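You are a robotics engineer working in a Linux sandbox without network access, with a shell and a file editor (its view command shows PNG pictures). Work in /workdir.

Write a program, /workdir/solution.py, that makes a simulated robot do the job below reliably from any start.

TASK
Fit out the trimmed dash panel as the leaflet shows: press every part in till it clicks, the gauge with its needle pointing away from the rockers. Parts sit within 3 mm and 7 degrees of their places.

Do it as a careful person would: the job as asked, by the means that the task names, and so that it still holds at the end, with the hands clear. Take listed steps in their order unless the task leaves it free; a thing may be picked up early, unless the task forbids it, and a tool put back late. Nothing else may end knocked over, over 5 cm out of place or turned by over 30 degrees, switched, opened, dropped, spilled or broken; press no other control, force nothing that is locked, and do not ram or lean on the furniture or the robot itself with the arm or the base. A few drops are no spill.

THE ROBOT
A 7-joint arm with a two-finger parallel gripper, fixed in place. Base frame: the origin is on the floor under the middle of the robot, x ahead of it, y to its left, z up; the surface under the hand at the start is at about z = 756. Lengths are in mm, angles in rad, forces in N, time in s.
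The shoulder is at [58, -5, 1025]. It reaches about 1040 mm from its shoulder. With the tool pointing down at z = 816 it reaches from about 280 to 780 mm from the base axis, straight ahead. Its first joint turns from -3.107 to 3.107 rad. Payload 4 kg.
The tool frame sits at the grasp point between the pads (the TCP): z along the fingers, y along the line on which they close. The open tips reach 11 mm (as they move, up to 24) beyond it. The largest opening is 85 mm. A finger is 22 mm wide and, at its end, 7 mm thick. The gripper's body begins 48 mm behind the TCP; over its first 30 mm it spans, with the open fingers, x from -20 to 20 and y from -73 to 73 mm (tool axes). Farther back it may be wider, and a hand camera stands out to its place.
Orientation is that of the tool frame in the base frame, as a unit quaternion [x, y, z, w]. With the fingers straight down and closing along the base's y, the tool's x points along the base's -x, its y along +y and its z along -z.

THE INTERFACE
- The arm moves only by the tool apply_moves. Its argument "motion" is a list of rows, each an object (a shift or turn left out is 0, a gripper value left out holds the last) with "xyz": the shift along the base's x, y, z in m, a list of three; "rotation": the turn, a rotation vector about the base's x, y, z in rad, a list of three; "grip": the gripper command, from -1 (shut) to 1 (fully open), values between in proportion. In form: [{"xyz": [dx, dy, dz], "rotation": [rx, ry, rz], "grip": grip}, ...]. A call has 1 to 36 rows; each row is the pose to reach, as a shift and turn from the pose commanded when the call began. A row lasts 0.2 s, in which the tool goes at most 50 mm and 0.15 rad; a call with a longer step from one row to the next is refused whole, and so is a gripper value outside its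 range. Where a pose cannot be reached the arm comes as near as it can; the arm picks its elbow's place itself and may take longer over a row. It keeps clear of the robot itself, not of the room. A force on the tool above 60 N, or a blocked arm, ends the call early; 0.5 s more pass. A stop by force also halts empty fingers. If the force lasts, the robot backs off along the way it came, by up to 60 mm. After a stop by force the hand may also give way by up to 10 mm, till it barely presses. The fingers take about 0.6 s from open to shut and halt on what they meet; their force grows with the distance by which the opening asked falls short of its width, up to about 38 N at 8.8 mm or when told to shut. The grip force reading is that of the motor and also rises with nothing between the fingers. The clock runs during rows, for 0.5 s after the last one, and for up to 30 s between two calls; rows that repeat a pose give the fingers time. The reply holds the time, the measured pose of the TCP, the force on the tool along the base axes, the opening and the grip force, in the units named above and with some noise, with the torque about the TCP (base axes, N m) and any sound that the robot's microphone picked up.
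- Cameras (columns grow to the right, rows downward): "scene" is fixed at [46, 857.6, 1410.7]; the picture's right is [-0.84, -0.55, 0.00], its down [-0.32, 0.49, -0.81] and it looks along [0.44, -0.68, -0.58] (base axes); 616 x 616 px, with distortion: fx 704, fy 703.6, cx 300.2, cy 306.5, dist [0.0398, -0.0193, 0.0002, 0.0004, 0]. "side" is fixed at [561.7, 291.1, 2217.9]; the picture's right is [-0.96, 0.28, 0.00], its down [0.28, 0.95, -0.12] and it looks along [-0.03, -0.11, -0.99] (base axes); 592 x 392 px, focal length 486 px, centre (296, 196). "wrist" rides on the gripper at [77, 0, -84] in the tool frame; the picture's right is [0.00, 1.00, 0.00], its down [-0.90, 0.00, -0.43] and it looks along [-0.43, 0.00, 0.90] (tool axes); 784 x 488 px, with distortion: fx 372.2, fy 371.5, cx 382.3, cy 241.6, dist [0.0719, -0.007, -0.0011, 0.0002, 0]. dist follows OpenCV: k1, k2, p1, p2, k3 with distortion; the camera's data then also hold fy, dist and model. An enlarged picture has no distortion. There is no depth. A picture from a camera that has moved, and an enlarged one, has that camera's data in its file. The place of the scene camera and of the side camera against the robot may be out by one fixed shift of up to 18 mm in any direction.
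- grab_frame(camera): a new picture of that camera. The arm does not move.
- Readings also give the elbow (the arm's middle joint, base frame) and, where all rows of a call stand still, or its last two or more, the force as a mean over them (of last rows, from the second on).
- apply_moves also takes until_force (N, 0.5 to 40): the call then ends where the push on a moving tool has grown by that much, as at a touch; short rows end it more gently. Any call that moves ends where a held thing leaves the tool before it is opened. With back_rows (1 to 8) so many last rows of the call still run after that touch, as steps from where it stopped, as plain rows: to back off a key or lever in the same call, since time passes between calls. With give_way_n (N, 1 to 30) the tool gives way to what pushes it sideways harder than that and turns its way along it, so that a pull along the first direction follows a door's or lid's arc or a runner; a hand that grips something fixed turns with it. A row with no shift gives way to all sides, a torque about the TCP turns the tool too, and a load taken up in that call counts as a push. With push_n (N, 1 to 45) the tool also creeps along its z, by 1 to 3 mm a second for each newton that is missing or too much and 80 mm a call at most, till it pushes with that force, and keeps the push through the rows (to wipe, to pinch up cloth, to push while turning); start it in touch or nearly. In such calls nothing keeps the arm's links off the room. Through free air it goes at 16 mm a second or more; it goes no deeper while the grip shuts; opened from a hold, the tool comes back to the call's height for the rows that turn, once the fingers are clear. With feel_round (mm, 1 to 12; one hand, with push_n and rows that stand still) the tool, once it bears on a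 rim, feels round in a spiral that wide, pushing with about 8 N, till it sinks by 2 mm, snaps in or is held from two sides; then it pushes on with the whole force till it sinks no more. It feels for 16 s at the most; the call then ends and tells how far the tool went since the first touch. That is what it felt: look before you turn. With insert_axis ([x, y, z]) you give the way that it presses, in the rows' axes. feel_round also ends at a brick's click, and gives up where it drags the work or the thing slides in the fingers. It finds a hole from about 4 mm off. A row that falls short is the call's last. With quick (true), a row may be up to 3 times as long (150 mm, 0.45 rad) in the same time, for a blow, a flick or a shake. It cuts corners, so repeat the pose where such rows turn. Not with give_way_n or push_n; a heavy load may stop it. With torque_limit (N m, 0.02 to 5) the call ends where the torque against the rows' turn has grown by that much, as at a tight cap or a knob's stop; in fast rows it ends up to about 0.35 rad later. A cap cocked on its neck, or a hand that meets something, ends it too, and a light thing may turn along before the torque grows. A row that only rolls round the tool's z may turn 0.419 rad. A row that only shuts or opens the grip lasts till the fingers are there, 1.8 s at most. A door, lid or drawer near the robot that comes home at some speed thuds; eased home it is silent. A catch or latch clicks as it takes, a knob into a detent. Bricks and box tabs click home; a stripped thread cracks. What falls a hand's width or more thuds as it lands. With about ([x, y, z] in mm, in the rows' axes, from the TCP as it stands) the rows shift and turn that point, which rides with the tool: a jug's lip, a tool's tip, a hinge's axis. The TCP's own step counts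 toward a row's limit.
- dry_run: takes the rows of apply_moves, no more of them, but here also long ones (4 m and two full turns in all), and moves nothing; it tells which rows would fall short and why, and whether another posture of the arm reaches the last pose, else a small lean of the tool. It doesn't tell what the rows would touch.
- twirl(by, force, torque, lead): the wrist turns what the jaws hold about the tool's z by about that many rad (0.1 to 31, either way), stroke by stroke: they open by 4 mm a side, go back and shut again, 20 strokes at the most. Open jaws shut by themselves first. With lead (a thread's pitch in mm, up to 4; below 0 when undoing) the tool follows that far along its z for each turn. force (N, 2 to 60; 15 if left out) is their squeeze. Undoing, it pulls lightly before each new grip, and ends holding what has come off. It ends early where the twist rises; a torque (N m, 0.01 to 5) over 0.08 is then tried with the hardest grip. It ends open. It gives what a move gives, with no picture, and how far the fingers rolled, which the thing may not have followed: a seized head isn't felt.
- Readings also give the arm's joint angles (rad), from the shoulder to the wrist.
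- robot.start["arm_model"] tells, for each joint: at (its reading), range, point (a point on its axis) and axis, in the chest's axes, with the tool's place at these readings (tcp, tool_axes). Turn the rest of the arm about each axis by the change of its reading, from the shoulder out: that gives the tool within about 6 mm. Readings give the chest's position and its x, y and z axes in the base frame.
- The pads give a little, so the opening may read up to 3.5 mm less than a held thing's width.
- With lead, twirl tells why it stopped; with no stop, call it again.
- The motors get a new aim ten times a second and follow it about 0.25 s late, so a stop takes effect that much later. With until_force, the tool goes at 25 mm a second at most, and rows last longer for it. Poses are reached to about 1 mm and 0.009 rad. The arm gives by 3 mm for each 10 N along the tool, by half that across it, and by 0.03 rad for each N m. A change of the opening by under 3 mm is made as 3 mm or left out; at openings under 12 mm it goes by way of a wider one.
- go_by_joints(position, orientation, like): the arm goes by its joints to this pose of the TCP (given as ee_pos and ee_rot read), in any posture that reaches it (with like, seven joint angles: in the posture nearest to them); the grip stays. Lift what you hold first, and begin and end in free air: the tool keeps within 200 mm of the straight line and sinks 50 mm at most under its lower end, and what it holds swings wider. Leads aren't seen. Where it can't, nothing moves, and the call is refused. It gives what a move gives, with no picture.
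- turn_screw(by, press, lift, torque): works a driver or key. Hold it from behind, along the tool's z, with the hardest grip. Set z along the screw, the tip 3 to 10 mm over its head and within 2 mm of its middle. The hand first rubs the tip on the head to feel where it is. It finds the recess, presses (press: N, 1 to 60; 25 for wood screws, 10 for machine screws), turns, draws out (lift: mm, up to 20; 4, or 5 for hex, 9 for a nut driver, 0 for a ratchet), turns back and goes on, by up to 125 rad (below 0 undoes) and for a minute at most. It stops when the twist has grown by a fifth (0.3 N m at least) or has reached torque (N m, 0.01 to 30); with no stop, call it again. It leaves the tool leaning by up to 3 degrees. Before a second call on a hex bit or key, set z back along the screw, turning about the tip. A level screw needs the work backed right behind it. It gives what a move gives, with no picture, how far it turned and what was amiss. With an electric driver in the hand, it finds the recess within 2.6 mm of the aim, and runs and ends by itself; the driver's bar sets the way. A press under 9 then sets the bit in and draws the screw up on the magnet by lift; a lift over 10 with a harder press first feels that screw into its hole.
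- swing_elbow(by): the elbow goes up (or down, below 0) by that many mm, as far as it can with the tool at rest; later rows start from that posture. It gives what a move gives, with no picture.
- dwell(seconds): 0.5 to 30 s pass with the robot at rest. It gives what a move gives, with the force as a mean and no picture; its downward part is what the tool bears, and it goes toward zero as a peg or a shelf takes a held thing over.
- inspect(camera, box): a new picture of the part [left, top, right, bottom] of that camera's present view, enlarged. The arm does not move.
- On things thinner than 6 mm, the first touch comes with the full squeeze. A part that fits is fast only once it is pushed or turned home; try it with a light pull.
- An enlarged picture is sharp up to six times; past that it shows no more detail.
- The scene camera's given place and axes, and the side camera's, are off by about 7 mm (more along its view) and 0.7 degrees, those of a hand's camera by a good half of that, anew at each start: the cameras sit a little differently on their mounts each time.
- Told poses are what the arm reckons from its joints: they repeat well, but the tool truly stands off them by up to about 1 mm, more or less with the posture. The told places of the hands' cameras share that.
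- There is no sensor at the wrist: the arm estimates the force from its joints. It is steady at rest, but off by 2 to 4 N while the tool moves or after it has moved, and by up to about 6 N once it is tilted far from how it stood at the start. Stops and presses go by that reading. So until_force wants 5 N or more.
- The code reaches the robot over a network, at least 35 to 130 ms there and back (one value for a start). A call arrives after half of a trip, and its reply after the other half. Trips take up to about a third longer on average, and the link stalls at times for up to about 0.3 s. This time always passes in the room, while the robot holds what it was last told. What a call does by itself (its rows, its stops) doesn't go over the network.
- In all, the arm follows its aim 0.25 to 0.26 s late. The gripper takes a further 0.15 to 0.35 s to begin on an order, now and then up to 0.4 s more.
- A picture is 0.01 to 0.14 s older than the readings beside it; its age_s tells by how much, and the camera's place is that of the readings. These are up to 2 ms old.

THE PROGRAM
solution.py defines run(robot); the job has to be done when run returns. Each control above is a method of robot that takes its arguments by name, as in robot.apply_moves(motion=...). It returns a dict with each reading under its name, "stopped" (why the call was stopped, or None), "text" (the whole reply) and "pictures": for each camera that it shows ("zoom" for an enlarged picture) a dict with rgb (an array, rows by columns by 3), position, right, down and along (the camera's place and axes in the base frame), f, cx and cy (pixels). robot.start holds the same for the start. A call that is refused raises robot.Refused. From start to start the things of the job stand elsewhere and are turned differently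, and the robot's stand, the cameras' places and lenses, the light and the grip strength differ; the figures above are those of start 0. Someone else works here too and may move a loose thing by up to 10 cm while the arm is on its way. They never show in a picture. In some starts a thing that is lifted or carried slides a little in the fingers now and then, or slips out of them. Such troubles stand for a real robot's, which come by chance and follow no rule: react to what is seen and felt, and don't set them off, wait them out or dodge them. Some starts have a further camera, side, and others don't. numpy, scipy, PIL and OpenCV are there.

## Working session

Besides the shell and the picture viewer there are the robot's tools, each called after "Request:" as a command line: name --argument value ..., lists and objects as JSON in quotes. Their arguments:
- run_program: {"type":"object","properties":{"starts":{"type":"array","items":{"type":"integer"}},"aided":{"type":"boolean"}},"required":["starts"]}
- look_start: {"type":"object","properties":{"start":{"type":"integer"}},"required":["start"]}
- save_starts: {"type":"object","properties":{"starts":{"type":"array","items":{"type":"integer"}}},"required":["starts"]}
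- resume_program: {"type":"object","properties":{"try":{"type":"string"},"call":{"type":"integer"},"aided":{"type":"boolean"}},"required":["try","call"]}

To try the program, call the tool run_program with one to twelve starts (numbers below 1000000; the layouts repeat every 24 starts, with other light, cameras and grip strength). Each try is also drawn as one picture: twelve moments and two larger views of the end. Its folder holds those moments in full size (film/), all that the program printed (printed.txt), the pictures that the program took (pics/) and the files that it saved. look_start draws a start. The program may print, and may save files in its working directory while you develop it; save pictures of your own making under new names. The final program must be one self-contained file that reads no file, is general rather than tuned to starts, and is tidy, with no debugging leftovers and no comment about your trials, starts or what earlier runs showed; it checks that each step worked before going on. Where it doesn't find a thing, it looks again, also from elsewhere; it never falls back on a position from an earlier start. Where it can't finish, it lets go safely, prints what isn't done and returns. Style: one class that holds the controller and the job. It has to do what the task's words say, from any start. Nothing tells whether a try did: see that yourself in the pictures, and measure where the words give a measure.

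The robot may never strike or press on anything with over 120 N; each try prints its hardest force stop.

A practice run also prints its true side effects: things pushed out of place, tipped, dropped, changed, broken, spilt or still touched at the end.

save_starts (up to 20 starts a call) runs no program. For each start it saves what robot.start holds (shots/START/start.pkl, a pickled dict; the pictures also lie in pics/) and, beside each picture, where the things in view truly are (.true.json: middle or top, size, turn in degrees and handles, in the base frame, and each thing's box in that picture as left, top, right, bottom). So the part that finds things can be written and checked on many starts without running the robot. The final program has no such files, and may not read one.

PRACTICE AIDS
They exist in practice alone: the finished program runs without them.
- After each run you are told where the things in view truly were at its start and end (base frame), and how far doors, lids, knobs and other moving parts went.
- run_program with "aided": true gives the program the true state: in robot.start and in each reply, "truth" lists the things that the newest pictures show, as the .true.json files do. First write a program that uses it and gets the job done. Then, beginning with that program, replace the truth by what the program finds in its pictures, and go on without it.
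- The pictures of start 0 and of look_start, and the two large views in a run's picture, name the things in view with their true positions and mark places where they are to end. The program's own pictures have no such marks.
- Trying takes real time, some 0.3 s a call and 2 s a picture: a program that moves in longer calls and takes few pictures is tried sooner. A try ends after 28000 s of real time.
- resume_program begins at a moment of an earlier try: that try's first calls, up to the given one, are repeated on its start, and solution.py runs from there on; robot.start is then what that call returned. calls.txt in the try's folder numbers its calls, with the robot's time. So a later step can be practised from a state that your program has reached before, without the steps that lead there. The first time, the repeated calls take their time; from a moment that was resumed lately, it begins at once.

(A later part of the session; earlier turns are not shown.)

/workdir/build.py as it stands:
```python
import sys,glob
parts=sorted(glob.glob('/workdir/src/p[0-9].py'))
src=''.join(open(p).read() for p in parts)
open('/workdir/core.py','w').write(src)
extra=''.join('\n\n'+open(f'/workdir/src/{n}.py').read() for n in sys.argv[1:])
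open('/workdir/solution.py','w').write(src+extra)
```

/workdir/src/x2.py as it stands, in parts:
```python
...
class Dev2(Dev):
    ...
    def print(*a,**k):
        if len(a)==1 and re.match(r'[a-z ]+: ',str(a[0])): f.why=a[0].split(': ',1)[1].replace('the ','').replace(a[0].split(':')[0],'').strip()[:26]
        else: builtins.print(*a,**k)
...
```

Request:
run_program --starts '[120021,120005,120013,120009,96018,120015]' --aided true

```text
start 120021: the program ran to its end; ended at 174 s after 61 calls; force stops 0; side effects: none; picture: runs/031_start120021/film.png
truly, at the start (base frame, mm): round air vent middle [22.0, 427.0, 754.0], turned -84.0 degrees; round air vent middle [217.0, 547.0, 754.0], turned 125.0 degrees; round gauge middle [759.0, 350.0, 755.0], turned 168.0 degrees; orange horn button middle [418.0, 32.0, 754.0], turned 57.0 degrees; white accessory port middle [495.0, -37.0, 753.0], turned -80.0 degrees; cable grommet middle [184.0, 300.0, 749.0], turned -44.0 degrees; cable grommet middle [192.0, 634.0, 749.0], turned -10.0 degrees; white push clip middle [345.0, 581.0, 751.0], turned -10.0 degrees; white push clip middle [82.0, 594.0, 751.0], turned 93.0 degrees; white push clip middle [170.0, 509.0, 751.0], turned -110.0 degrees; white push clip middle [-16.0, 600.0, 751.0], turned 81.0 degrees; red pilot lens middle [312.0, 176.0, 753.0], turned -140.0 degrees; red rocker middle [588.0, 72.0, 755.0], turned -44.0 degrees; yellow pilot lens middle [381.0, 69.0, 753.0], turned 48.0 degrees; yellow rocker middle [562.0, 342.0, 755.0], turned -144.0 degrees; green pilot lens middle [328.0, 139.0, 753.0], turned -92.0 degrees
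truly, at the end (base frame, mm): round air vent middle [22.0, 427.0, 754.0], turned -84.0 degrees; round air vent middle [217.0, 547.0, 754.0], turned 125.0 degrees; round gauge middle [759.0, 350.0, 755.0], turned 168.0 degrees; orange horn button middle [418.0, 32.0, 754.0], turned 57.0 degrees; white accessory port middle [495.0, -37.0, 753.0], turned -80.0 degrees; cable grommet middle [184.0, 300.0, 749.0], turned -44.0 degrees; cable grommet middle [192.0, 634.0, 749.0], turned -10.0 degrees; white push clip middle [345.0, 581.0, 751.0], turned -10.0 degrees; white push clip middle [82.0, 594.0, 751.0], turned 93.0 degrees; white push clip middle [170.0, 509.0, 751.0], turned -110.0 degrees; white push clip middle [-16.0, 600.0, 751.0], turned 81.0 degrees; red pilot lens middle [312.0, 176.0, 753.0], turned -140.0 degrees; red rocker middle [588.0, 72.0, 755.0], turned -44.0 degrees; yellow pilot lens middle [381.0, 69.0, 753.0], turned 48.0 degrees; yellow rocker middle [562.0, 342.0, 755.0], turned -144.0 degrees; green pilot lens middle [328.0, 139.0, 753.0], turned -92.0 degrees
1 1 1 1 1 1 1 1 1 1 1 1 1 1 1 1 1 2 1 1 1 1 1 1 1 1 1 1 1 1 1 1 1 1 1 1 1
[': row 1\nchest position: [-0.2, -0.0, 1024.7]\nchest axes: [[1.0, 0.0, 0.0], [0.0, 1.0, 0.0], [0.0, 0.0, 1.0]]']
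cpu 6.6 calls 61 t 173.7

start 120005: the program ran to its end; ended at 173 s after 62 calls; force stops 0; side effects: none; picture: runs/031_start120005/film.png
truly, at the start (base frame, mm): round air vent middle [627.0, -18.0, 754.0], turned -15.0 degrees; round air vent middle [702.0, -69.0, 754.0], turned 39.0 degrees; round gauge middle [163.0, -197.0, 755.0], turned 2.0 degrees; orange horn button middle [360.0, -460.0, 754.0], turned 143.0 degrees; white accessory port middle [101.0, -740.0, 753.0], turned 30.0 degrees; cable grommet middle [681.0, -308.0, 749.0], turned -115.0 degrees; cable grommet middle [413.0, -115.0, 749.0], turned -161.0 degrees; white push clip middle [501.0, -148.0, 751.0], turned -3.0 degrees; white push clip middle [433.0, 72.0, 751.0], turned 39.0 degrees; white push clip middle [455.0, -389.0, 751.0], turned 175.0 degrees; white push clip middle [526.0, -53.0, 751.0], turned -108.0 degrees; red pilot lens middle [-75.0, -454.0, 753.0], turned 51.0 degrees; red rocker middle [8.0, -664.0, 755.0], turned 173.0 degrees; yellow pilot lens middle [226.0, -496.0, 753.0], turned -79.0 degrees; yellow rocker middle [273.0, -120.0, 755.0], turned 176.0 degrees; green pilot lens middle [196.0, -525.0, 753.0], turned 10.0 degrees
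truly, at the end (base frame, mm): round air vent middle [627.0, -18.0, 754.0], turned -15.0 degrees; round air vent middle [702.0, -69.0, 754.0], turned 39.0 degrees; round gauge middle [163.0, -197.0, 755.0], turned 2.0 degrees; orange horn button middle [360.0, -460.0, 754.0], turned 143.0 degrees; white accessory port middle [101.0, -740.0, 753.0], turned 30.0 degrees; cable grommet middle [681.0, -308.0, 749.0], turned -115.0 degrees; cable grommet middle [413.0, -115.0, 749.0], turned -161.0 degrees; white push clip middle [501.0, -148.0, 751.0], turned -3.0 degrees; white push clip middle [433.0, 72.0, 751.0], turned 39.0 degrees; white push clip middle [455.0, -389.0, 751.0], turned 175.0 degrees; white push clip middle [526.0, -53.0, 751.0], turned -108.0 degrees; red pilot lens middle [-75.0, -454.0, 753.0], turned 51.0 degrees; red rocker middle [8.0, -664.0, 755.0], turned 173.0 degrees; yellow pilot lens middle [226.0, -496.0, 753.0], turned -79.0 degrees; yellow rocker middle [273.0, -120.0, 755.0], turned 176.0 degrees; green pilot lens middle [196.0, -525.0, 753.0], turned 10.0 degrees
1 1 1 2 1 1 1 1 1 1 1 1 1 1 2 1 1 1 1 1 1 1 1 1 1 1 1 1 1 1 1 1 1 1 1 1 1
[': row 1\nchest position: [0.0, 0.1, 1024.7]\nchest axes: [[1.0, 0.0, 0.0], [0.0, 1.0, 0.0], [0.0, 0.0, 1.0]]', ': row 1\nchest position: [0.0, 0.1, 1024.7]\nchest axes: [[1.0, 0.0, 0.0], [0.0, 1.0, 0.0], [0.0, 0.0, 1.0]]']
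cpu 6.5 calls 62 t 172.6

start 120013: the program ran to its end; ended at 169 s after 61 calls; force stops 0; side effects: none; picture: runs/031_start120013/film.png
truly, at the start (base frame, mm): round air vent middle [120.0, 621.0, 754.0], turned -104.0 degrees; round air vent middle [57.0, 470.0, 754.0], turned 114.0 degrees; round gauge middle [559.0, 158.0, 755.0], turned -170.0 degrees; orange horn button middle [604.0, 51.0, 754.0], turned -157.0 degrees; white accessory port middle [512.0, 465.0, 753.0], turned -133.0 degrees; cable grommet middle [-71.0, 597.0, 749.0], turned 29.0 degrees; cable grommet middle [405.0, 574.0, 749.0], turned -137.0 degrees; white push clip middle [170.0, 569.0, 751.0], turned 74.0 degrees; white push clip middle [185.0, 402.0, 751.0], turned 14.0 degrees; white push clip middle [151.0, 513.0, 751.0], turned 67.0 degrees; white push clip middle [264.0, 301.0, 751.0], turned 150.0 degrees; red pilot lens middle [460.0, 223.0, 753.0], turned 99.0 degrees; red rocker middle [342.0, 221.0, 755.0], turned 126.0 degrees; yellow pilot lens middle [703.0, 258.0, 753.0], turned 93.0 degrees; yellow rocker middle [207.0, 343.0, 755.0], turned 132.0 degrees; green pilot lens middle [627.0, 272.0, 753.0], turned 20.0 degrees
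truly, at the end (base frame, mm): round air vent middle [120.0, 621.0, 754.0], turned -104.0 degrees; round air vent middle [57.0, 470.0, 754.0], turned 114.0 degrees; round gauge middle [559.0, 158.0, 755.0], turned -170.0 degrees; orange horn button middle [604.0, 51.0, 754.0], turned -157.0 degrees; white accessory port middle [512.0, 465.0, 753.0], turned -133.0 degrees; cable grommet middle [-71.0, 597.0, 749.0], turned 29.0 degrees; cable grommet middle [405.0, 574.0, 749.0], turned -137.0 degrees; white push clip middle [170.0, 569.0, 751.0], turned 74.0 degrees; white push clip middle [185.0, 402.0, 751.0], turned 14.0 degrees; white push clip middle [151.0, 513.0, 751.0], turned 67.0 degrees; white push clip middle [264.0, 301.0, 751.0], turned 150.0 degrees; red pilot lens middle [460.0, 223.0, 753.0], turned 99.0 degrees; red rocker middle [342.0, 221.0, 755.0], turned 126.0 degrees; yellow pilot lens middle [703.0, 258.0, 753.0], turned 93.0 degrees; yellow rocker middle [207.0, 343.0, 755.0], turned 132.0 degrees; green pilot lens middle [627.0, 272.0, 753.0], turned 20.0 degrees
1 1 1 1 1 1 1 1 1 1 1 1 1 1 1 1 1 1 1 1 1 1 1 1 1 2 1 1 1 1 1 1 1 1 1 1 1
[': row 1\nchest position: [-0.2, -0.0, 1024.8]\nchest axes: [[1.0, 0.0, 0.0], [0.0, 1.0, 0.0], [0.0, 0.0, 1.0]]']
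cpu 6.5 calls 61 t 168.7

start 120009: the program ran to its end; ended at 170 s after 62 calls; force stops 0; side effects: none; picture: runs/031_start120009/film.png
truly, at the start (base frame, mm): round air vent middle [792.0, 381.0, 754.0], turned 32.0 degrees; round air vent middle [605.0, 350.0, 754.0], turned -150.0 degrees; round gauge middle [380.0, -306.0, 755.0], turned 73.0 degrees; orange horn button middle [827.0, -253.0, 754.0], turned -102.0 degrees; white accessory port middle [650.0, -400.0, 753.0], turned 31.0 degrees; cable grommet middle [677.0, 511.0, 749.0], turned 41.0 degrees; cable grommet middle [387.0, 421.0, 749.0], turned 64.0 degrees; white push clip middle [512.0, 331.0, 751.0], turned -147.0 degrees; white push clip middle [485.0, 552.0, 751.0], turned 124.0 degrees; white push clip middle [585.0, 475.0, 751.0], turned 112.0 degrees; white push clip middle [395.0, 17.0, 751.0], turned 42.0 degrees; red pilot lens middle [693.0, -463.0, 753.0], turned -30.0 degrees; red rocker middle [368.0, -192.0, 755.0], turned 157.0 degrees; yellow pilot lens middle [523.0, -386.0, 753.0], turned 76.0 degrees; yellow rocker middle [718.0, -217.0, 755.0], turned 172.0 degrees; green pilot lens middle [701.0, -31.0, 753.0], turned 106.0 degrees
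truly, at the end (base frame, mm): round air vent middle [792.0, 381.0, 754.0], turned 32.0 degrees; round air vent middle [605.0, 350.0, 754.0], turned -150.0 degrees; round gauge middle [380.0, -306.0, 755.0], turned 73.0 degrees; orange horn button middle [827.0, -253.0, 754.0], turned -102.0 degrees; white accessory port middle [650.0, -400.0, 753.0], turned 31.0 degrees; cable grommet middle [677.0, 511.0, 749.0], turned 41.0 degrees; cable grommet middle [387.0, 421.0, 749.0], turned 64.0 degrees; white push clip middle [512.0, 331.0, 751.0], turned -147.0 degrees; white push clip middle [485.0, 552.0, 751.0], turned 124.0 degrees; white push clip middle [585.0, 475.0, 751.0], turned 112.0 degrees; white push clip middle [395.0, 17.0, 751.0], turned 42.0 degrees; red pilot lens middle [693.0, -463.0, 753.0], turned -30.0 degrees; red rocker middle [368.0, -192.0, 755.0], turned 157.0 degrees; yellow pilot lens middle [523.0, -386.0, 753.0], turned 76.0 degrees; yellow rocker middle [718.0, -217.0, 755.0], turned 172.0 degrees; green pilot lens middle [701.0, -31.0, 753.0], turned 106.0 degrees
1 1 1 2 1 1 1 1 1 1 1 1 1 1 1 1 1 2 1 1 1 1 1 1 1 1 1 1 1 1 1 1 1 1 1 1 1
[': row 1\nchest position: [-0.0, 0.0, 1025.0]\nchest axes: [[1.0, 0.0, 0.0], [0.0, 1.0, 0.0], [0.0, 0.0, 1.0]]', ': row 1\nchest position: [-0.0, 0.0, 1025.0]\nchest axes: [[1.0, 0.0, 0.0], [0.0, 1.0, 0.0], [0.0, 0.0, 1.0]]']
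cpu 6.6 calls 62 t 169.8

start 96018: the program ran to its end; ended at 173 s after 62 calls; force stops 0; side effects: none; picture: runs/031_start96018/film.png
truly, at the start (base frame, mm): round air vent middle [588.0, 587.0, 754.0], turned 45.0 degrees; round air vent middle [617.0, 447.0, 754.0], turned 127.0 degrees; round gauge middle [462.0, -327.0, 755.0], turned -80.0 degrees; orange horn button middle [758.0, -105.0, 754.0], turned -31.0 degrees; white accessory port middle [693.0, -92.0, 753.0], turned -79.0 degrees; cable grommet middle [338.0, 197.0, 749.0], turned -165.0 degrees; cable grommet middle [426.0, 359.0, 749.0], turned 45.0 degrees; white push clip middle [503.0, 604.0, 751.0], turned -106.0 degrees; white push clip middle [292.0, 379.0, 751.0], turned -88.0 degrees; white push clip middle [350.0, 304.0, 751.0], turned -13.0 degrees; white push clip middle [413.0, 561.0, 751.0], turned -120.0 degrees; red pilot lens middle [522.0, -130.0, 753.0], turned 57.0 degrees; red rocker middle [652.0, -211.0, 755.0], turned 14.0 degrees; yellow pilot lens middle [432.0, -72.0, 753.0], turned -92.0 degrees; yellow rocker middle [457.0, -233.0, 755.0], turned -61.0 degrees; green pilot lens middle [550.0, -65.0, 753.0], turned 115.0 degrees
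truly, at the end (base frame, mm): round air vent middle [588.0, 587.0, 754.0], turned 45.0 degrees; round air vent middle [617.0, 447.0, 754.0], turned 127.0 degrees; round gauge middle [462.0, -327.0, 755.0], turned -80.0 degrees; orange horn button middle [758.0, -105.0, 754.0], turned -31.0 degrees; white accessory port middle [693.0, -92.0, 753.0], turned -79.0 degrees; cable grommet middle [338.0, 197.0, 749.0], turned -165.0 degrees; cable grommet middle [426.0, 359.0, 749.0], turned 45.0 degrees; white push clip middle [292.0, 379.0, 751.0], turned -88.0 degrees; white push clip middle [350.0, 304.0, 751.0], turned -13.0 degrees; white push clip middle [413.0, 561.0, 751.0], turned -120.0 degrees; red pilot lens middle [522.0, -130.0, 753.0], turned 57.0 degrees; red rocker middle [652.0, -211.0, 755.0], turned 14.0 degrees; yellow pilot lens middle [432.0, -72.0, 753.0], turned -92.0 degrees; yellow rocker middle [457.0, -233.0, 755.0], turned -61.0 degrees; green pilot lens middle [550.0, -65.0, 753.0], turned 115.0 degrees; green rocker middle [463.0, -119.0, 755.0], turned -92.0 degrees
1 1 1 2 1 1 1 1 1 1 1 1 1 1 1 2 1 1 1 1 1 1 1 1 1 1 1 1 1 1 1 1 1 1 1 1 1
[': row 1\nchest position: [0.1, 0.0, 1024.9]\nchest axes: [[1.0, 0.0, 0.0], [0.0, 1.0, 0.0], [0.0, 0.0, 1.0]]', ': row 1\nchest position: [0.1, 0.0, 1024.9]\nchest axes: [[1.0, 0.0, 0.0], [0.0, 1.0, 0.0], [0.0, 0.0, 1.0]]']
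cpu 6.8 calls 62 t 172.6

start 120015: the program ran to its end; ended at 168 s after 62 calls; force stops 0; side effects: none; picture: runs/031_start120015/film.png
truly, at the start (base frame, mm): round air vent middle [157.0, 718.0, 754.0], turned -63.0 degrees; round air vent middle [228.0, 810.0, 754.0], turned -129.0 degrees; round gauge middle [605.0, 316.0, 755.0], turned 135.0 degrees; orange horn button middle [360.0, 244.0, 754.0], turned -105.0 degrees; white accessory port middle [648.0, 75.0, 753.0], turned 8.0 degrees; cable grommet middle [159.0, 607.0, 749.0], turned -7.0 degrees; cable grommet middle [208.0, 363.0, 749.0], turned -143.0 degrees; white push clip middle [158.0, 494.0, 751.0], turned 148.0 degrees; white push clip middle [118.0, 461.0, 751.0], turned 62.0 degrees; white push clip middle [224.0, 642.0, 751.0], turned 73.0 degrees; white push clip middle [278.0, 685.0, 751.0], turned 125.0 degrees; red pilot lens middle [401.0, 183.0, 753.0], turned -7.0 degrees; red rocker middle [626.0, 171.0, 755.0], turned 87.0 degrees; yellow pilot lens middle [423.0, 223.0, 753.0], turned 62.0 degrees; yellow rocker middle [269.0, 352.0, 755.0], turned -15.0 degrees; green pilot lens middle [644.0, 223.0, 753.0], turned 29.0 degrees
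truly, at the end (base frame, mm): round air vent middle [157.0, 718.0, 754.0], turned -63.0 degrees; round air vent middle [228.0, 810.0, 754.0], turned -129.0 degrees; round gauge middle [605.0, 316.0, 755.0], turned 135.0 degrees; orange horn button middle [360.0, 244.0, 754.0], turned -105.0 degrees; white accessory port middle [648.0, 75.0, 753.0], turned 8.0 degrees; cable grommet middle [159.0, 607.0, 749.0], turned -7.0 degrees; cable grommet middle [208.0, 363.0, 749.0], turned -143.0 degrees; white push clip middle [158.0, 494.0, 751.0], turned 148.0 degrees; white push clip middle [118.0, 461.0, 751.0], turned 62.0 degrees; white push clip middle [224.0, 642.0, 751.0], turned 73.0 degrees; white push clip middle [278.0, 685.0, 751.0], turned 125.0 degrees; red pilot lens middle [401.0, 183.0, 753.0], turned -7.0 degrees; red rocker middle [626.0, 171.0, 755.0], turned 87.0 degrees; yellow pilot lens middle [423.0, 223.0, 753.0], turned 62.0 degrees; yellow rocker middle [269.0, 352.0, 755.0], turned -15.0 degrees; green pilot lens middle [644.0, 223.0, 753.0], turned 29.0 degrees
1 1 1 2 1 1 1 1 1 1 1 1 1 1 1 1 1 1 1 1 1 1 1 1 1 2 1 1 1 1 1 1 1 1 1 1 1
[': row 1\nchest position: [0.0, 0.0, 1024.9]\nchest axes: [[1.0, 0.0, 0.0], [0.0, 1.0, 0.0], [0.0, 0.0, 1.0]]', ': row 1\nchest position: [0.0, 0.0, 1024.9]\nchest axes: [[1.0, 0.0, 0.0], [0.0, 1.0, 0.0], [0.0, 0.0, 1.0]]']
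cpu 6.5 calls 62 t 167.9
```

```bash
cd /workdir && python build.py && python -c "import solution; print('ok')" && awk 'length>120' solution.py | wc -l && grep -n -i "truth\|open(\|pickle\|imwrite\|debug" solution.py; md5sum solution.py; cp solution.py bak/final_032.py; cp -r src bak/src_032; diff bak/final_028.py solution.py; tail -5 solution.py
```

```text
ok
0
da43695561a0cfc7c3fbe4d28e6530ff  solution.py
90c90
< FAR_SURVEY = [(-480, 20), (-400, 320), (0, 160), (400, 320), (480, 20), (0, -150)]
---
> FAR_SURVEY = [(-480, 20), (-400, 320), (0, 160), (400, 320), (480, 20), (0, -60)]
1114,1115c1114,1115
<     def travel(self, goal, opening=None):
<         """Go to a goal through free air, if need be by way of the resting pose."""
---
>     def approach(self, goal, opening=None):
>         """Go toward a goal through free air, if need be by way of the resting pose; tells whether it is there."""
1122,1123c1122,1125
<             if path is None or not self.follow(np.r_[path, path[-1:]], opening):
<                 raise RuntimeError(self.reply['stopped'] or 'no clear way')
---
>             if path is None:
>                 raise RuntimeError('there is no clear way')
>             if not self.follow(np.r_[path, path[-1:]], opening):
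>                 raise RuntimeError(self.reply['stopped'])
1127,1128c1129,1134
<                 return
<         raise RuntimeError('the arm did not get there')
---
>                 return True
>         return False
> 
>     def travel(self, goal, opening=None):
>         if not self.approach(goal, opening):
>             raise RuntimeError('the arm did not get there')
1199c1205
<         self.travel(self.resting_pose() if best is None else tools[best], FULL_OPENING)
---
>         self.approach(self.resting_pose() if best is None else tools[best], FULL_OPENING)
        print(f'Not fitted: {", ".join(self.needed())}.' if self.needed() else 'All parts have clicked in.')


def run(robot):
    DashFitter(robot).run()
```

Request:
run_program --starts '[240000,240003,240005,240006,240008,240010,240013,240015,240017,240018,240021,240022]'

```text
start 240000: the program ran to its end; ended at 607 s after 416 calls; force stops 0; side effects: none; picture: runs/032_start240000/film.png
truly, at the start (base frame, mm): round air vent middle [395.0, 253.0, 754.0], turned -174.0 degrees; round air vent middle [560.0, 469.0, 754.0], turned -127.0 degrees; round gauge middle [369.0, 41.0, 755.0], turned 52.0 degrees; orange horn button middle [539.0, -251.0, 754.0], turned 11.0 degrees; white accessory port middle [789.0, -158.0, 753.0], turned -13.0 degrees; cable grommet middle [700.0, 303.0, 749.0], turned -2.0 degrees; cable grommet middle [523.0, 599.0, 749.0], turned 111.0 degrees; white push clip middle [366.0, 436.0, 751.0], turned 125.0 degrees; white push clip middle [471.0, 404.0, 751.0], turned -35.0 degrees; white push clip middle [381.0, 319.0, 751.0], turned -66.0 degrees; white push clip middle [363.0, 361.0, 751.0], turned 171.0 degrees; red pilot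 lens middle [615.0, -19.0, 753.0], turned -42.0 degrees; red rocker middle [369.0, -184.0, 755.0], turned 119.0 degrees; yellow pilot lens middle [686.0, -137.0, 753.0], turned 132.0 degrees; yellow rocker middle [481.0, -274.0, 755.0], turned 54.0 degrees; green pilot lens middle [696.0, -213.0, 753.0], turned 43.0 degrees
truly, at the end (base frame, mm): round air vent middle [585.0, 298.0, 786.0], turned -174.0 degrees; round air vent middle [586.0, 102.0, 786.0], turned -128.0 degrees; round gauge middle [590.0, 200.0, 784.0], turned -88.0 degrees; orange horn button middle [527.0, 308.0, 789.0], turned 14.0 degrees; white accessory port middle [528.0, 92.0, 786.0], turned -14.0 degrees; cable grommet middle [482.0, 305.0, 789.0], turned -3.0 degrees; cable grommet middle [483.0, 95.0, 789.0], turned 106.0 degrees; white push clip middle [468.0, 57.0, 787.0], turned 125.0 degrees; white push clip middle [624.0, 58.0, 787.0], turned -35.0 degrees; white push clip middle [466.0, 343.0, 787.0], turned -56.0 degrees; white push clip middle [622.0, 344.0, 787.0], turned 169.0 degrees; red pilot lens middle [537.0, 257.0, 789.0], turned -43.0 degrees; red rocker middle [487.0, 257.0, 787.0], turned 90.0 degrees; yellow pilot lens middle [537.0, 219.0, 789.0], turned 171.0 degrees; yellow rocker middle [487.0, 219.0, 787.0], turned 90.0 degrees; green pilot lens middle [537.0, 181.0, 789.0], turned 35.0 degrees
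blue lens: the blue lens is no longer where it was
All parts have clicked in.

start 240003: the program ran to its end; ended at 637 s after 409 calls; force stops 0; side effects: none; picture: runs/032_start240003/film.png
truly, at the start (base frame, mm): round air vent middle [247.0, 273.0, 754.0], turned -89.0 degrees; round air vent middle [266.0, 643.0, 754.0], turned 44.0 degrees; round gauge middle [870.0, 299.0, 755.0], turned -8.0 degrees; orange horn button middle [615.0, -82.0, 754.0], turned 56.0 degrees; white accessory port middle [665.0, 126.0, 753.0], turned -155.0 degrees; cable grommet middle [319.0, 568.0, 749.0], turned 88.0 degrees; cable grommet middle [61.0, 718.0, 749.0], turned 81.0 degrees; white push clip middle [42.0, 618.0, 751.0], turned -77.0 degrees; white push clip middle [230.0, 470.0, 751.0], turned -94.0 degrees; white push clip middle [135.0, 654.0, 751.0], turned 83.0 degrees; white push clip middle [123.0, 398.0, 751.0], turned 82.0 degrees; red pilot lens middle [405.0, 168.0, 753.0], turned -77.0 degrees; red rocker middle [806.0, 48.0, 755.0], turned 150.0 degrees; yellow pilot lens middle [489.0, 31.0, 753.0], turned -137.0 degrees; yellow rocker middle [765.0, 180.0, 755.0], turned 169.0 degrees; green pilot lens middle [577.0, 368.0, 753.0], turned 178.0 degrees
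truly, at the end (base frame, mm): round air vent middle [519.0, 309.0, 786.0], turned -91.0 degrees; round air vent middle [380.0, 448.0, 786.0], turned 43.0 degrees; round gauge middle [453.0, 382.0, 784.0], turned -44.0 degrees; orange horn button middle [332.0, 414.0, 789.0], turned 57.0 degrees; white accessory port middle [485.0, 261.0, 786.0], turned -152.0 degrees; cable grommet middle [303.0, 380.0, 789.0], turned 87.0 degrees; cable grommet middle [451.0, 231.0, 789.0], turned 81.0 degrees; white push clip middle [467.0, 194.0, 787.0], turned -77.0 degrees; white push clip middle [265.0, 396.0, 787.0], turned -65.0 degrees; white push clip middle [578.0, 304.0, 787.0], turned 81.0 degrees; white push clip middle [376.0, 507.0, 787.0], turned 82.0 degrees; red pilot lens middle [375.0, 385.0, 789.0], turned -77.0 degrees; red rocker middle [340.0, 350.0, 787.0], turned 135.0 degrees; yellow pilot lens middle [402.0, 358.0, 789.0], turned -136.0 degrees; yellow rocker middle [367.0, 323.0, 787.0], turned 134.0 degrees; green pilot lens middle [429.0, 331.0, 789.0], turned 158.0 degrees
All parts have clicked in.

start 240005: the program ran to its end; ended at 593 s after 400 calls; force stops 0; side effects: none; picture: runs/032_start240005/film.png
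truly, at the start (base frame, mm): round air vent middle [627.0, -18.0, 754.0], turned -15.0 degrees; round air vent middle [702.0, -69.0, 754.0], turned 39.0 degrees; round gauge middle [163.0, -197.0, 755.0], turned 2.0 degrees; orange horn button middle [360.0, -460.0, 754.0], turned 143.0 degrees; white accessory port middle [101.0, -740.0, 753.0], turned 30.0 degrees; cable grommet middle [681.0, -308.0, 749.0], turned -115.0 degrees; cable grommet middle [413.0, -115.0, 749.0], turned -161.0 degrees; white push clip middle [501.0, -148.0, 751.0], turned -3.0 degrees; white push clip middle [433.0, 72.0, 751.0], turned 39.0 degrees; white push clip middle [455.0, -389.0, 751.0], turned 175.0 degrees; white push clip middle [526.0, -53.0, 751.0], turned -108.0 degrees; red pilot lens middle [-75.0, -454.0, 753.0], turned 51.0 degrees; red rocker middle [8.0, -664.0, 755.0], turned 173.0 degrees; yellow pilot lens middle [226.0, -496.0, 753.0], turned -79.0 degrees; yellow rocker middle [273.0, -120.0, 755.0], turned 176.0 degrees; green pilot lens middle [196.0, -525.0, 753.0], turned 10.0 degrees
truly, at the end (base frame, mm): round air vent middle [274.0, -413.0, 786.0], turned -15.0 degrees; round air vent middle [412.0, -274.0, 786.0], turned 39.0 degrees; round gauge middle [347.0, -347.0, 784.0], turned -135.0 degrees; orange horn button middle [379.0, -226.0, 789.0], turned 143.0 degrees; white accessory port middle [226.0, -379.0, 786.0], turned 37.0 degrees; cable grommet middle [345.0, -197.0, 789.0], turned -114.0 degrees; cable grommet middle [196.0, -345.0, 789.0], turned 168.0 degrees; white push clip middle [159.0, -361.0, 787.0], turned 0.0 degrees; white push clip middle [471.0, -269.0, 787.0], turned 37.0 degrees; white push clip middle [361.0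, -159.0, 787.0], turned 158.0 degrees; white push clip middle [269.0, -472.0, 787.0], turned -107.0 degrees; red pilot lens middle [350.0, -269.0, 789.0], turned 54.0 degrees; red rocker middle [314.0, -234.0, 787.0], turned -135.0 degrees; yellow pilot lens middle [323.0, -296.0, 789.0], turned -62.0 degrees; yellow rocker middle [287.0, -261.0, 787.0], turned -135.0 degrees; green pilot lens middle [296.0, -323.0, 789.0], turned 11.0 degrees
All parts have clicked in.

start 240006: the program ran to its end; ended at 619 s after 411 calls; force stops 0; side effects: none; picture: runs/032_start240006/film.png
truly, at the start (base frame, mm): round air vent middle [309.0, 669.0, 754.0], turned -65.0 degrees; round air vent middle [338.0, 569.0, 754.0], turned 24.0 degrees; round gauge middle [724.0, -5.0, 755.0], turned 46.0 degrees; orange horn button middle [734.0, 139.0, 754.0], turned 20.0 degrees; white accessory port middle [556.0, 49.0, 753.0], turned -42.0 degrees; cable grommet middle [157.0, 632.0, 749.0], turned 19.0 degrees; cable grommet middle [164.0, 289.0, 749.0], turned -110.0 degrees; white push clip middle [201.0, 362.0, 751.0], turned -142.0 degrees; white push clip middle [93.0, 485.0, 751.0], turned -111.0 degrees; white push clip middle [178.0, 546.0, 751.0], turned -9.0 degrees; white push clip middle [53.0, 390.0, 751.0], turned 136.0 degrees; red pilot lens middle [285.0, 148.0, 753.0], turned -35.0 degrees; red rocker middle [568.0, -112.0, 755.0], turned -93.0 degrees; yellow pilot lens middle [757.0, 88.0, 753.0], turned 61.0 degrees; yellow rocker middle [668.0, 218.0, 755.0], turned -36.0 degrees; green pilot lens middle [186.0, 239.0, 753.0], turned 83.0 degrees
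truly, at the end (base frame, mm): round air vent middle [380.0, 378.0, 786.0], turned -63.0 degrees; round air vent middle [519.0, 239.0, 786.0], turned 25.0 degrees; round gauge middle [453.0, 312.0, 784.0], turned -43.0 degrees; orange horn button middle [332.0, 344.0, 789.0], turned 20.0 degrees; white accessory port middle [485.0, 191.0, 786.0], turned -45.0 degrees; cable grommet middle [302.0, 310.0, 789.0], turned 16.0 degrees; cable grommet middle [451.0, 161.0, 789.0], turned -111.0 degrees; white push clip middle [467.0, 124.0, 787.0], turned -140.0 degrees; white push clip middle [265.0, 326.0, 787.0], turned -83.0 degrees; white push clip middle [375.0, 436.0, 787.0], turned -8.0 degrees; white push clip middle [577.0, 234.0, 787.0], turned 129.0 degrees; red pilot lens middle [375.0, 315.0, 789.0], turned -33.0 degrees; red rocker middle [340.0, 279.0, 787.0], turned -46.0 degrees; yellow pilot lens middle [402.0, 288.0, 789.0], turned 61.0 degrees; yellow rocker middle [367.0, 252.0, 787.0], turned -45.0 degrees; green pilot lens middle [429.0, 261.0, 789.0], turned 91.0 degrees
All parts have clicked in.

start 240008: the program ran to its end; ended at 566 s after 390 calls; force stops 0; side effects: none; picture: runs/032_start240008/film.png
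truly, at the start (base frame, mm): round air vent middle [382.0, 708.0, 754.0], turned -166.0 degrees; round air vent middle [177.0, 590.0, 754.0], turned 134.0 degrees; round gauge middle [663.0, 95.0, 755.0], turned -168.0 degrees; orange horn button middle [692.0, 304.0, 754.0], turned -106.0 degrees; white accessory port middle [526.0, -24.0, 753.0], turned 25.0 degrees; cable grommet middle [286.0, 470.0, 749.0], turned -146.0 degrees; cable grommet middle [351.0, 636.0, 749.0], turned 54.0 degrees; white push clip middle [312.0, 518.0, 751.0], turned 134.0 degrees; white push clip middle [332.0, 588.0, 751.0], turned -46.0 degrees; white push clip middle [393.0, 558.0, 751.0], turned -178.0 degrees; white push clip middle [44.0, 557.0, 751.0], turned 126.0 degrees; red pilot lens middle [687.0, 220.0, 753.0], turned -45.0 degrees; red rocker middle [451.0, 97.0, 755.0], turned -21.0 degrees; yellow pilot lens middle [834.0, 299.0, 753.0], turned 150.0 degrees; yellow rocker middle [590.0, 401.0, 755.0], turned 88.0 degrees; green pilot lens middle [687.0, 16.0, 753.0], turned -51.0 degrees
truly, at the end (base frame, mm): round air vent middle [416.0, 412.0, 786.0], turned -168.0 degrees; round air vent middle [554.0, 274.0, 786.0], turned 132.0 degrees; round gauge middle [489.0, 347.0, 784.0], turned -47.0 degrees; orange horn button middle [368.0, 379.0, 789.0], turned -108.0 degrees; white accessory port middle [520.0, 226.0, 786.0], turned 29.0 degrees; cable grommet middle [487.0, 196.0, 789.0], turned -142.0 degrees; cable grommet middle [338.0, 345.0, 789.0], turned 54.0 degrees; white push clip middle [301.0, 361.0, 787.0], turned 91.0 degrees; white push clip middle [613.0, 269.0, 787.0], turned -59.0 degrees; white push clip middle [411.0, 471.0, 787.0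], turned -178.0 degrees; white push clip middle [503.0, 159.0, 787.0], turned 129.0 degrees; red pilot lens middle [411.0, 350.0, 789.0], turned -45.0 degrees; red rocker middle [376.0, 314.0, 787.0], turned -45.0 degrees; yellow pilot lens middle [438.0, 323.0, 789.0], turned 141.0 degrees; yellow rocker middle [402.0, 287.0, 787.0], turned 135.0 degrees; green pilot lens middle [465.0, 296.0, 789.0], turned -54.0 degrees
All parts have clicked in.

start 240010: the program ran to its end; ended at 670 s after 436 calls; force stops 0; side effects: none; picture: runs/032_start240010/film.png
truly, at the start (base frame, mm): round air vent middle [215.0, 631.0, 754.0], turned -54.0 degrees; round air vent middle [465.0, 557.0, 754.0], turned -156.0 degrees; round gauge middle [892.0, 178.0, 755.0], turned -32.0 degrees; orange horn button middle [692.0, 206.0, 754.0], turned 168.0 degrees; white accessory port middle [693.0, -117.0, 753.0], turned 129.0 degrees; cable grommet middle [136.0, 330.0, 749.0], turned -18.0 degrees; cable grommet middle [303.0, 410.0, 749.0], turned 123.0 degrees; white push clip middle [136.0, 441.0, 751.0], turned 104.0 degrees; white push clip middle [418.0, 495.0, 751.0], turned 89.0 degrees; white push clip middle [276.0, 184.0, 751.0], turned 153.0 degrees; white push clip middle [66.0, 379.0, 751.0], turned 0.0 degrees; red pilot lens middle [467.0, 17.0, 753.0], turned -160.0 degrees; red rocker middle [646.0, -196.0, 755.0], turned 147.0 degrees; yellow pilot lens middle [872.0, -23.0, 753.0], turned -163.0 degrees; yellow rocker middle [793.0, 107.0, 755.0], turned -137.0 degrees; green pilot lens middle [351.0, 116.0, 753.0], turned -69.0 degrees
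truly, at the end (base frame, mm): round air vent middle [554.0, 204.0, 786.0], turned -51.0 degrees; round air vent middle [414.0, 342.0, 786.0], turned -153.0 degrees; round gauge middle [488.0, 276.0, 784.0], turned -47.0 degrees; orange horn button middle [366.0, 307.0, 789.0], turned 168.0 degrees; white accessory port middle [520.0, 156.0, 786.0], turned 125.0 degrees; cable grommet middle [486.0, 126.0, 789.0], turned -17.0 degrees; cable grommet middle [337.0, 273.0, 789.0], turned 128.0 degrees; white push clip middle [299.0, 289.0, 787.0], turned 65.0 degrees; white push clip middle [409.0, 400.0, 787.0], turned 90.0 degrees; white push clip middle [503.0, 88.0, 787.0], turned 171.0 degrees; white push clip middle [612.0, 199.0, 787.0], turned 1.0 degrees; red pilot lens middle [410.0, 279.0, 789.0], turned -160.0 degrees; red rocker middle [375.0, 243.0, 787.0], turned 135.0 degrees; yellow pilot lens middle [437.0, 252.0, 789.0], turned -166.0 degrees; yellow rocker middle [402.0, 216.0, 787.0], turned 135.0 degrees; green pilot lens middle [464.0, 225.0, 789.0], turned -78.0 degrees
gauge: the gauge must be grasped anew
port: stopped in row 6: the held thing left the tool; the commanded pose is now the measured one
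All parts have clicked in.

start 240013: the program ran to its end; ended at 556 s after 393 calls; force stops 0; side effects: none; picture: runs/032_start240013/film.png
truly, at the start (base frame, mm): round air vent middle [120.0, 621.0, 754.0], turned -104.0 degrees; round air vent middle [57.0, 470.0, 754.0], turned 114.0 degrees; round gauge middle [559.0, 158.0, 755.0], turned -170.0 degrees; orange horn button middle [604.0, 51.0, 754.0], turned -157.0 degrees; white accessory port middle [512.0, 465.0, 753.0], turned -133.0 degrees; cable grommet middle [-71.0, 597.0, 749.0], turned 29.0 degrees; cable grommet middle [405.0, 574.0, 749.0], turned -137.0 degrees; white push clip middle [170.0, 569.0, 751.0], turned 74.0 degrees; white push clip middle [185.0, 402.0, 751.0], turned 14.0 degrees; white push clip middle [151.0, 513.0, 751.0], turned 67.0 degrees; white push clip middle [264.0, 301.0, 751.0], turned 150.0 degrees; red pilot lens middle [460.0, 223.0, 753.0], turned 99.0 degrees; red rocker middle [342.0, 221.0, 755.0], turned 126.0 degrees; yellow pilot lens middle [703.0, 258.0, 753.0], turned 93.0 degrees; yellow rocker middle [207.0, 343.0, 755.0], turned 132.0 degrees; green pilot lens middle [627.0, 272.0, 753.0], turned 20.0 degrees
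truly, at the end (base frame, mm): round air vent middle [310.0, 519.0, 786.0], turned -105.0 degrees; round air vent middle [448.0, 380.0, 786.0], turned 119.0 degrees; round gauge middle [382.0, 453.0, 784.0], turned -46.0 degrees; orange horn button middle [262.0, 485.0, 789.0], turned -157.0 degrees; white accessory port middle [414.0, 332.0, 786.0], turned -132.0 degrees; cable grommet middle [232.0, 451.0, 789.0], turned 28.0 degrees; cable grommet middle [380.0, 302.0, 789.0], turned -137.0 degrees; white push clip middle [305.0, 577.0, 787.0], turned 73.0 degrees; white push clip middle [397.0, 265.0, 787.0], turned 37.0 degrees; white push clip middle [194.0, 467.0, 787.0], turned 68.0 degrees; white push clip middle [507.0, 375.0, 787.0], turned 153.0 degrees; red pilot lens middle [305.0, 456.0, 789.0], turned 99.0 degrees; red rocker middle [269.0, 420.0, 787.0], turned 134.0 degrees; yellow pilot lens middle [332.0, 429.0, 789.0], turned 78.0 degrees; yellow rocker middle [296.0, 394.0, 787.0], turned 135.0 degrees; green pilot lens middle [358.0, 402.0, 789.0], turned 13.0 degrees
All parts have clicked in.

start 240015: the program ran to its end; ended at 565 s after 405 calls; force stops 0; side effects: none; picture: runs/032_start240015/film.png
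truly, at the start (base frame, mm): round air vent middle [157.0, 718.0, 754.0], turned -63.0 degrees; round air vent middle [228.0, 810.0, 754.0], turned -129.0 degrees; round gauge middle [605.0, 316.0, 755.0], turned 135.0 degrees; orange horn button middle [360.0, 244.0, 754.0], turned -105.0 degrees; white accessory port middle [648.0, 75.0, 753.0], turned 8.0 degrees; cable grommet middle [159.0, 607.0, 749.0], turned -7.0 degrees; cable grommet middle [208.0, 363.0, 749.0], turned -143.0 degrees; white push clip middle [158.0, 494.0, 751.0], turned 148.0 degrees; white push clip middle [118.0, 461.0, 751.0], turned 62.0 degrees; white push clip middle [224.0, 642.0, 751.0], turned 73.0 degrees; white push clip middle [278.0, 685.0, 751.0], turned 125.0 degrees; red pilot lens middle [401.0, 183.0, 753.0], turned -7.0 degrees; red rocker middle [626.0, 171.0, 755.0], turned 87.0 degrees; yellow pilot lens middle [423.0, 223.0, 753.0], turned 62.0 degrees; yellow rocker middle [269.0, 352.0, 755.0], turned -15.0 degrees; green pilot lens middle [644.0, 223.0, 753.0], turned 29.0 degrees
truly, at the end (base frame, mm): round air vent middle [483.0, 416.0, 786.0], turned -63.0 degrees; round air vent middle [344.0, 554.0, 786.0], turned -129.0 degrees; round gauge middle [417.0, 489.0, 784.0], turned -45.0 degrees; orange horn button middle [296.0, 521.0, 789.0], turned -106.0 degrees; white accessory port middle [449.0, 368.0, 786.0], turned 19.0 degrees; cable grommet middle [267.0, 487.0, 789.0], turned -5.0 degrees; cable grommet middle [415.0, 338.0, 789.0], turned -140.0 degrees; white push clip middle [542.0, 411.0, 787.0], turned 150.0 degrees; white push clip middle [431.0, 301.0, 787.0], turned 59.0 degrees; white push clip middle [229.0, 503.0, 787.0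], turned 101.0 degrees; white push clip middle [339.0, 613.0, 787.0], turned 122.0 degrees; red pilot lens middle [340.0, 492.0, 789.0], turned -9.0 degrees; red rocker middle [304.0, 456.0, 787.0], turned 135.0 degrees; yellow pilot lens middle [366.0, 465.0, 789.0], turned 58.0 degrees; yellow rocker middle [331.0, 429.0, 787.0], turned -45.0 degrees; green pilot lens middle [393.0, 438.0, 789.0], turned 29.0 degrees
All parts have clicked in.

start 240017: the program ran to its end; ended at 565 s after 398 calls; force stops 0; side effects: none; picture: runs/032_start240017/film.png
truly, at the start (base frame, mm): round air vent middle [405.0, 497.0, 754.0], turned 23.0 degrees; round air vent middle [252.0, 542.0, 754.0], turned -69.0 degrees; round gauge middle [474.0, 76.0, 755.0], turned 86.0 degrees; orange horn button middle [762.0, 148.0, 754.0], turned -84.0 degrees; white accessory port middle [547.0, 43.0, 753.0], turned -146.0 degrees; cable grommet middle [596.0, 390.0, 749.0], turned -43.0 degrees; cable grommet middle [425.0, 596.0, 749.0], turned 76.0 degrees; white push clip middle [407.0, 180.0, 751.0], turned 86.0 degrees; white push clip middle [456.0, 632.0, 751.0], turned -81.0 degrees; white push clip middle [322.0, 503.0, 751.0], turned -142.0 degrees; white push clip middle [364.0, 214.0, 751.0], turned -78.0 degrees; red pilot lens middle [414.0, 116.0, 753.0], turned 74.0 degrees; red rocker middle [693.0, 14.0, 755.0], turned 87.0 degrees; yellow pilot lens middle [571.0, -3.0, 753.0], turned -92.0 degrees; yellow rocker middle [837.0, -173.0, 755.0], turned 10.0 degrees; green pilot lens middle [721.0, 108.0, 753.0], turned 112.0 degrees
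truly, at the end (base frame, mm): round air vent middle [625.0, 203.0, 786.0], turned 22.0 degrees; round air vent middle [487.0, 342.0, 786.0], turned -69.0 degrees; round gauge middle [560.0, 276.0, 784.0], turned -45.0 degrees; orange horn button middle [439.0, 308.0, 789.0], turned -84.0 degrees; white accessory port middle [591.0, 155.0, 786.0], turned -148.0 degrees; cable grommet middle [409.0, 274.0, 789.0], turned -39.0 degrees; cable grommet middle [557.0, 125.0, 789.0], turned 78.0 degrees; white push clip middle [482.0, 400.0, 787.0], turned 88.0 degrees; white push clip middle [684.0, 198.0, 787.0], turned -80.0 degrees; white push clip middle [371.0, 290.0, 787.0], turned -172.0 degrees; white push clip middle [574.0, 88.0, 787.0], turned -130.0 degrees; red pilot lens middle [482.0, 279.0, 789.0], turned 76.0 degrees; red rocker middle [446.0, 243.0, 787.0], turned 135.0 degrees; yellow pilot lens middle [509.0, 252.0, 789.0], turned -93.0 degrees; yellow rocker middle [473.0, 216.0, 787.0], turned -46.0 degrees; green pilot lens middle [536.0, 225.0, 789.0], turned 110.0 degrees
All parts have clicked in.

start 240018: the program ran to its end; ended at 547 s after 397 calls; force stops 0; side effects: none; picture: runs/032_start240018/film.png
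truly, at the start (base frame, mm): round air vent middle [588.0, 587.0, 754.0], turned 45.0 degrees; round air vent middle [617.0, 447.0, 754.0], turned 127.0 degrees; round gauge middle [462.0, -327.0, 755.0], turned -80.0 degrees; orange horn button middle [758.0, -105.0, 754.0], turned -31.0 degrees; white accessory port middle [693.0, -92.0, 753.0], turned -79.0 degrees; cable grommet middle [338.0, 197.0, 749.0], turned -165.0 degrees; cable grommet middle [426.0, 359.0, 749.0], turned 45.0 degrees; white push clip middle [503.0, 604.0, 751.0], turned -106.0 degrees; white push clip middle [292.0, 379.0, 751.0], turned -88.0 degrees; white push clip middle [350.0, 304.0, 751.0], turned -13.0 degrees; white push clip middle [413.0, 561.0, 751.0], turned -120.0 degrees; red pilot lens middle [522.0, -130.0, 753.0], turned 57.0 degrees; red rocker middle [652.0, -211.0, 755.0], turned 14.0 degrees; yellow pilot lens middle [432.0, -72.0, 753.0], turned -92.0 degrees; yellow rocker middle [457.0, -233.0, 755.0], turned -61.0 degrees; green pilot lens middle [550.0, -65.0, 753.0], turned 115.0 degrees
truly, at the end (base frame, mm): round air vent middle [536.0, 248.0, 786.0], turned 44.0 degrees; round air vent middle [536.0, 52.0, 786.0], turned 127.0 degrees; round gauge middle [541.0, 150.0, 784.0], turned -91.0 degrees; orange horn button middle [478.0, 258.0, 789.0], turned -31.0 degrees; white accessory port middle [478.0, 42.0, 786.0], turned -77.0 degrees; cable grommet middle [433.0, 255.0, 789.0], turned -168.0 degrees; cable grommet middle [433.0, 45.0, 789.0], turned 15.0 degrees; white push clip middle [418.0, 7.0, 787.0], turned -109.0 degrees; white push clip middle [574.0, 7.0, 787.0], turned -90.0 degrees; white push clip middle [418.0, 293.0, 787.0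], turned -3.0 degrees; white push clip middle [574.0, 293.0, 787.0], turned -120.0 degrees; red pilot lens middle [488.0, 207.0, 789.0], turned 55.0 degrees; red rocker middle [438.0, 207.0, 787.0], turned 90.0 degrees; yellow pilot lens middle [488.0, 169.0, 789.0], turned -53.0 degrees; yellow rocker middle [438.0, 169.0, 787.0], turned -91.0 degrees; green pilot lens middle [488.0, 131.0, 789.0], turned 154.0 degrees
All parts have clicked in.

start 240021: the program ran to its end; ended at 582 s after 389 calls; force stops 0; side effects: none; picture: runs/032_start240021/film.png
truly, at the start (base frame, mm): round air vent middle [22.0, 427.0, 754.0], turned -84.0 degrees; round air vent middle [217.0, 547.0, 754.0], turned 125.0 degrees; round gauge middle [759.0, 350.0, 755.0], turned 168.0 degrees; orange horn button middle [418.0, 32.0, 754.0], turned 57.0 degrees; white accessory port middle [495.0, -37.0, 753.0], turned -80.0 degrees; cable grommet middle [184.0, 300.0, 749.0], turned -44.0 degrees; cable grommet middle [192.0, 634.0, 749.0], turned -10.0 degrees; white push clip middle [345.0, 581.0, 751.0], turned -10.0 degrees; white push clip middle [82.0, 594.0, 751.0], turned 93.0 degrees; white push clip middle [170.0, 509.0, 751.0], turned -110.0 degrees; white push clip middle [-16.0, 600.0, 751.0], turned 81.0 degrees; red pilot lens middle [312.0, 176.0, 753.0], turned -140.0 degrees; red rocker middle [588.0, 72.0, 755.0], turned -44.0 degrees; yellow pilot lens middle [381.0, 69.0, 753.0], turned 48.0 degrees; yellow rocker middle [562.0, 342.0, 755.0], turned -144.0 degrees; green pilot lens middle [328.0, 139.0, 753.0], turned -92.0 degrees
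truly, at the end (base frame, mm): round air vent middle [447.0, 309.0, 786.0], turned -84.0 degrees; round air vent middle [309.0, 448.0, 786.0], turned 126.0 degrees; round gauge middle [382.0, 382.0, 784.0], turned -46.0 degrees; orange horn button middle [261.0, 414.0, 789.0], turned 56.0 degrees; white accessory port middle [413.0, 261.0, 786.0], turned -66.0 degrees; cable grommet middle [379.0, 232.0, 789.0], turned -47.0 degrees; cable grommet middle [231.0, 380.0, 789.0], turned -9.0 degrees; white push clip middle [506.0, 304.0, 787.0], turned -12.0 degrees; white push clip middle [194.0, 397.0, 787.0], turned 114.0 degrees; white push clip middle [396.0, 194.0, 787.0], turned -113.0 degrees; white push clip middle [304.0, 507.0, 787.0], turned 83.0 degrees; red pilot lens middle [304.0, 385.0, 789.0], turned -141.0 degrees; red rocker middle [269.0, 350.0, 787.0], turned -45.0 degrees; yellow pilot lens middle [331.0, 358.0, 789.0], turned 53.0 degrees; yellow rocker middle [295.0, 323.0, 787.0], turned 136.0 degrees; green pilot lens middle [358.0, 331.0, 789.0], turned -122.0 degrees
All parts have clicked in.

start 240022: the program ran to its end; ended at 593 s after 400 calls; force stops 0; side effects: none; picture: runs/032_start240022/film.png
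truly, at the start (base frame, mm): round air vent middle [217.0, 441.0, 754.0], turned -44.0 degrees; round air vent middle [344.0, 537.0, 754.0], turned -117.0 degrees; round gauge middle [670.0, 45.0, 755.0], turned 27.0 degrees; orange horn button middle [719.0, -186.0, 754.0], turned 154.0 degrees; white accessory port middle [785.0, 117.0, 753.0], turned 159.0 degrees; cable grommet middle [139.0, 476.0, 749.0], turned -128.0 degrees; cable grommet middle [246.0, 615.0, 749.0], turned 142.0 degrees; white push clip middle [117.0, 356.0, 751.0], turned 179.0 degrees; white push clip middle [273.0, 521.0, 751.0], turned 126.0 degrees; white push clip middle [333.0, 644.0, 751.0], turned 144.0 degrees; white push clip middle [230.0, 509.0, 751.0], turned 133.0 degrees; red pilot lens middle [641.0, 119.0, 753.0], turned -180.0 degrees; red rocker middle [688.0, 171.0, 755.0], turned -123.0 degrees; yellow pilot lens middle [795.0, -56.0, 753.0], turned 176.0 degrees; yellow rocker middle [463.0, -10.0, 755.0], turned -127.0 degrees; green pilot lens middle [373.0, 63.0, 753.0], turned -137.0 degrees
truly, at the end (base frame, mm): round air vent middle [414.0, 342.0, 786.0], turned -36.0 degrees; round air vent middle [553.0, 203.0, 786.0], turned -117.0 degrees; round gauge middle [487.0, 276.0, 784.0], turned -44.0 degrees; orange horn button middle [366.0, 308.0, 789.0], turned 166.0 degrees; white accessory port middle [519.0, 155.0, 786.0], turned 174.0 degrees; cable grommet middle [337.0, 274.0, 789.0], turned -127.0 degrees; cable grommet middle [485.0, 125.0, 789.0], turned 143.0 degrees; white push clip middle [502.0, 88.0, 787.0], turned 176.0 degrees; white push clip middle [612.0, 198.0, 787.0], turned 102.0 degrees; white push clip middle [409.0, 400.0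, 787.0], turned 144.0 degrees; white push clip middle [299.0, 290.0, 787.0], turned 101.0 degrees; red pilot lens middle [409.0, 279.0, 789.0], turned -177.0 degrees; red rocker middle [374.0, 243.0, 787.0], turned -45.0 degrees; yellow pilot lens middle [436.0, 252.0, 789.0], turned 178.0 degrees; yellow rocker middle [401.0, 216.0, 787.0], turned 135.0 degrees; green pilot lens middle [463.0, 225.0, 789.0], turned -136.0 degrees
All parts have clicked in.
```

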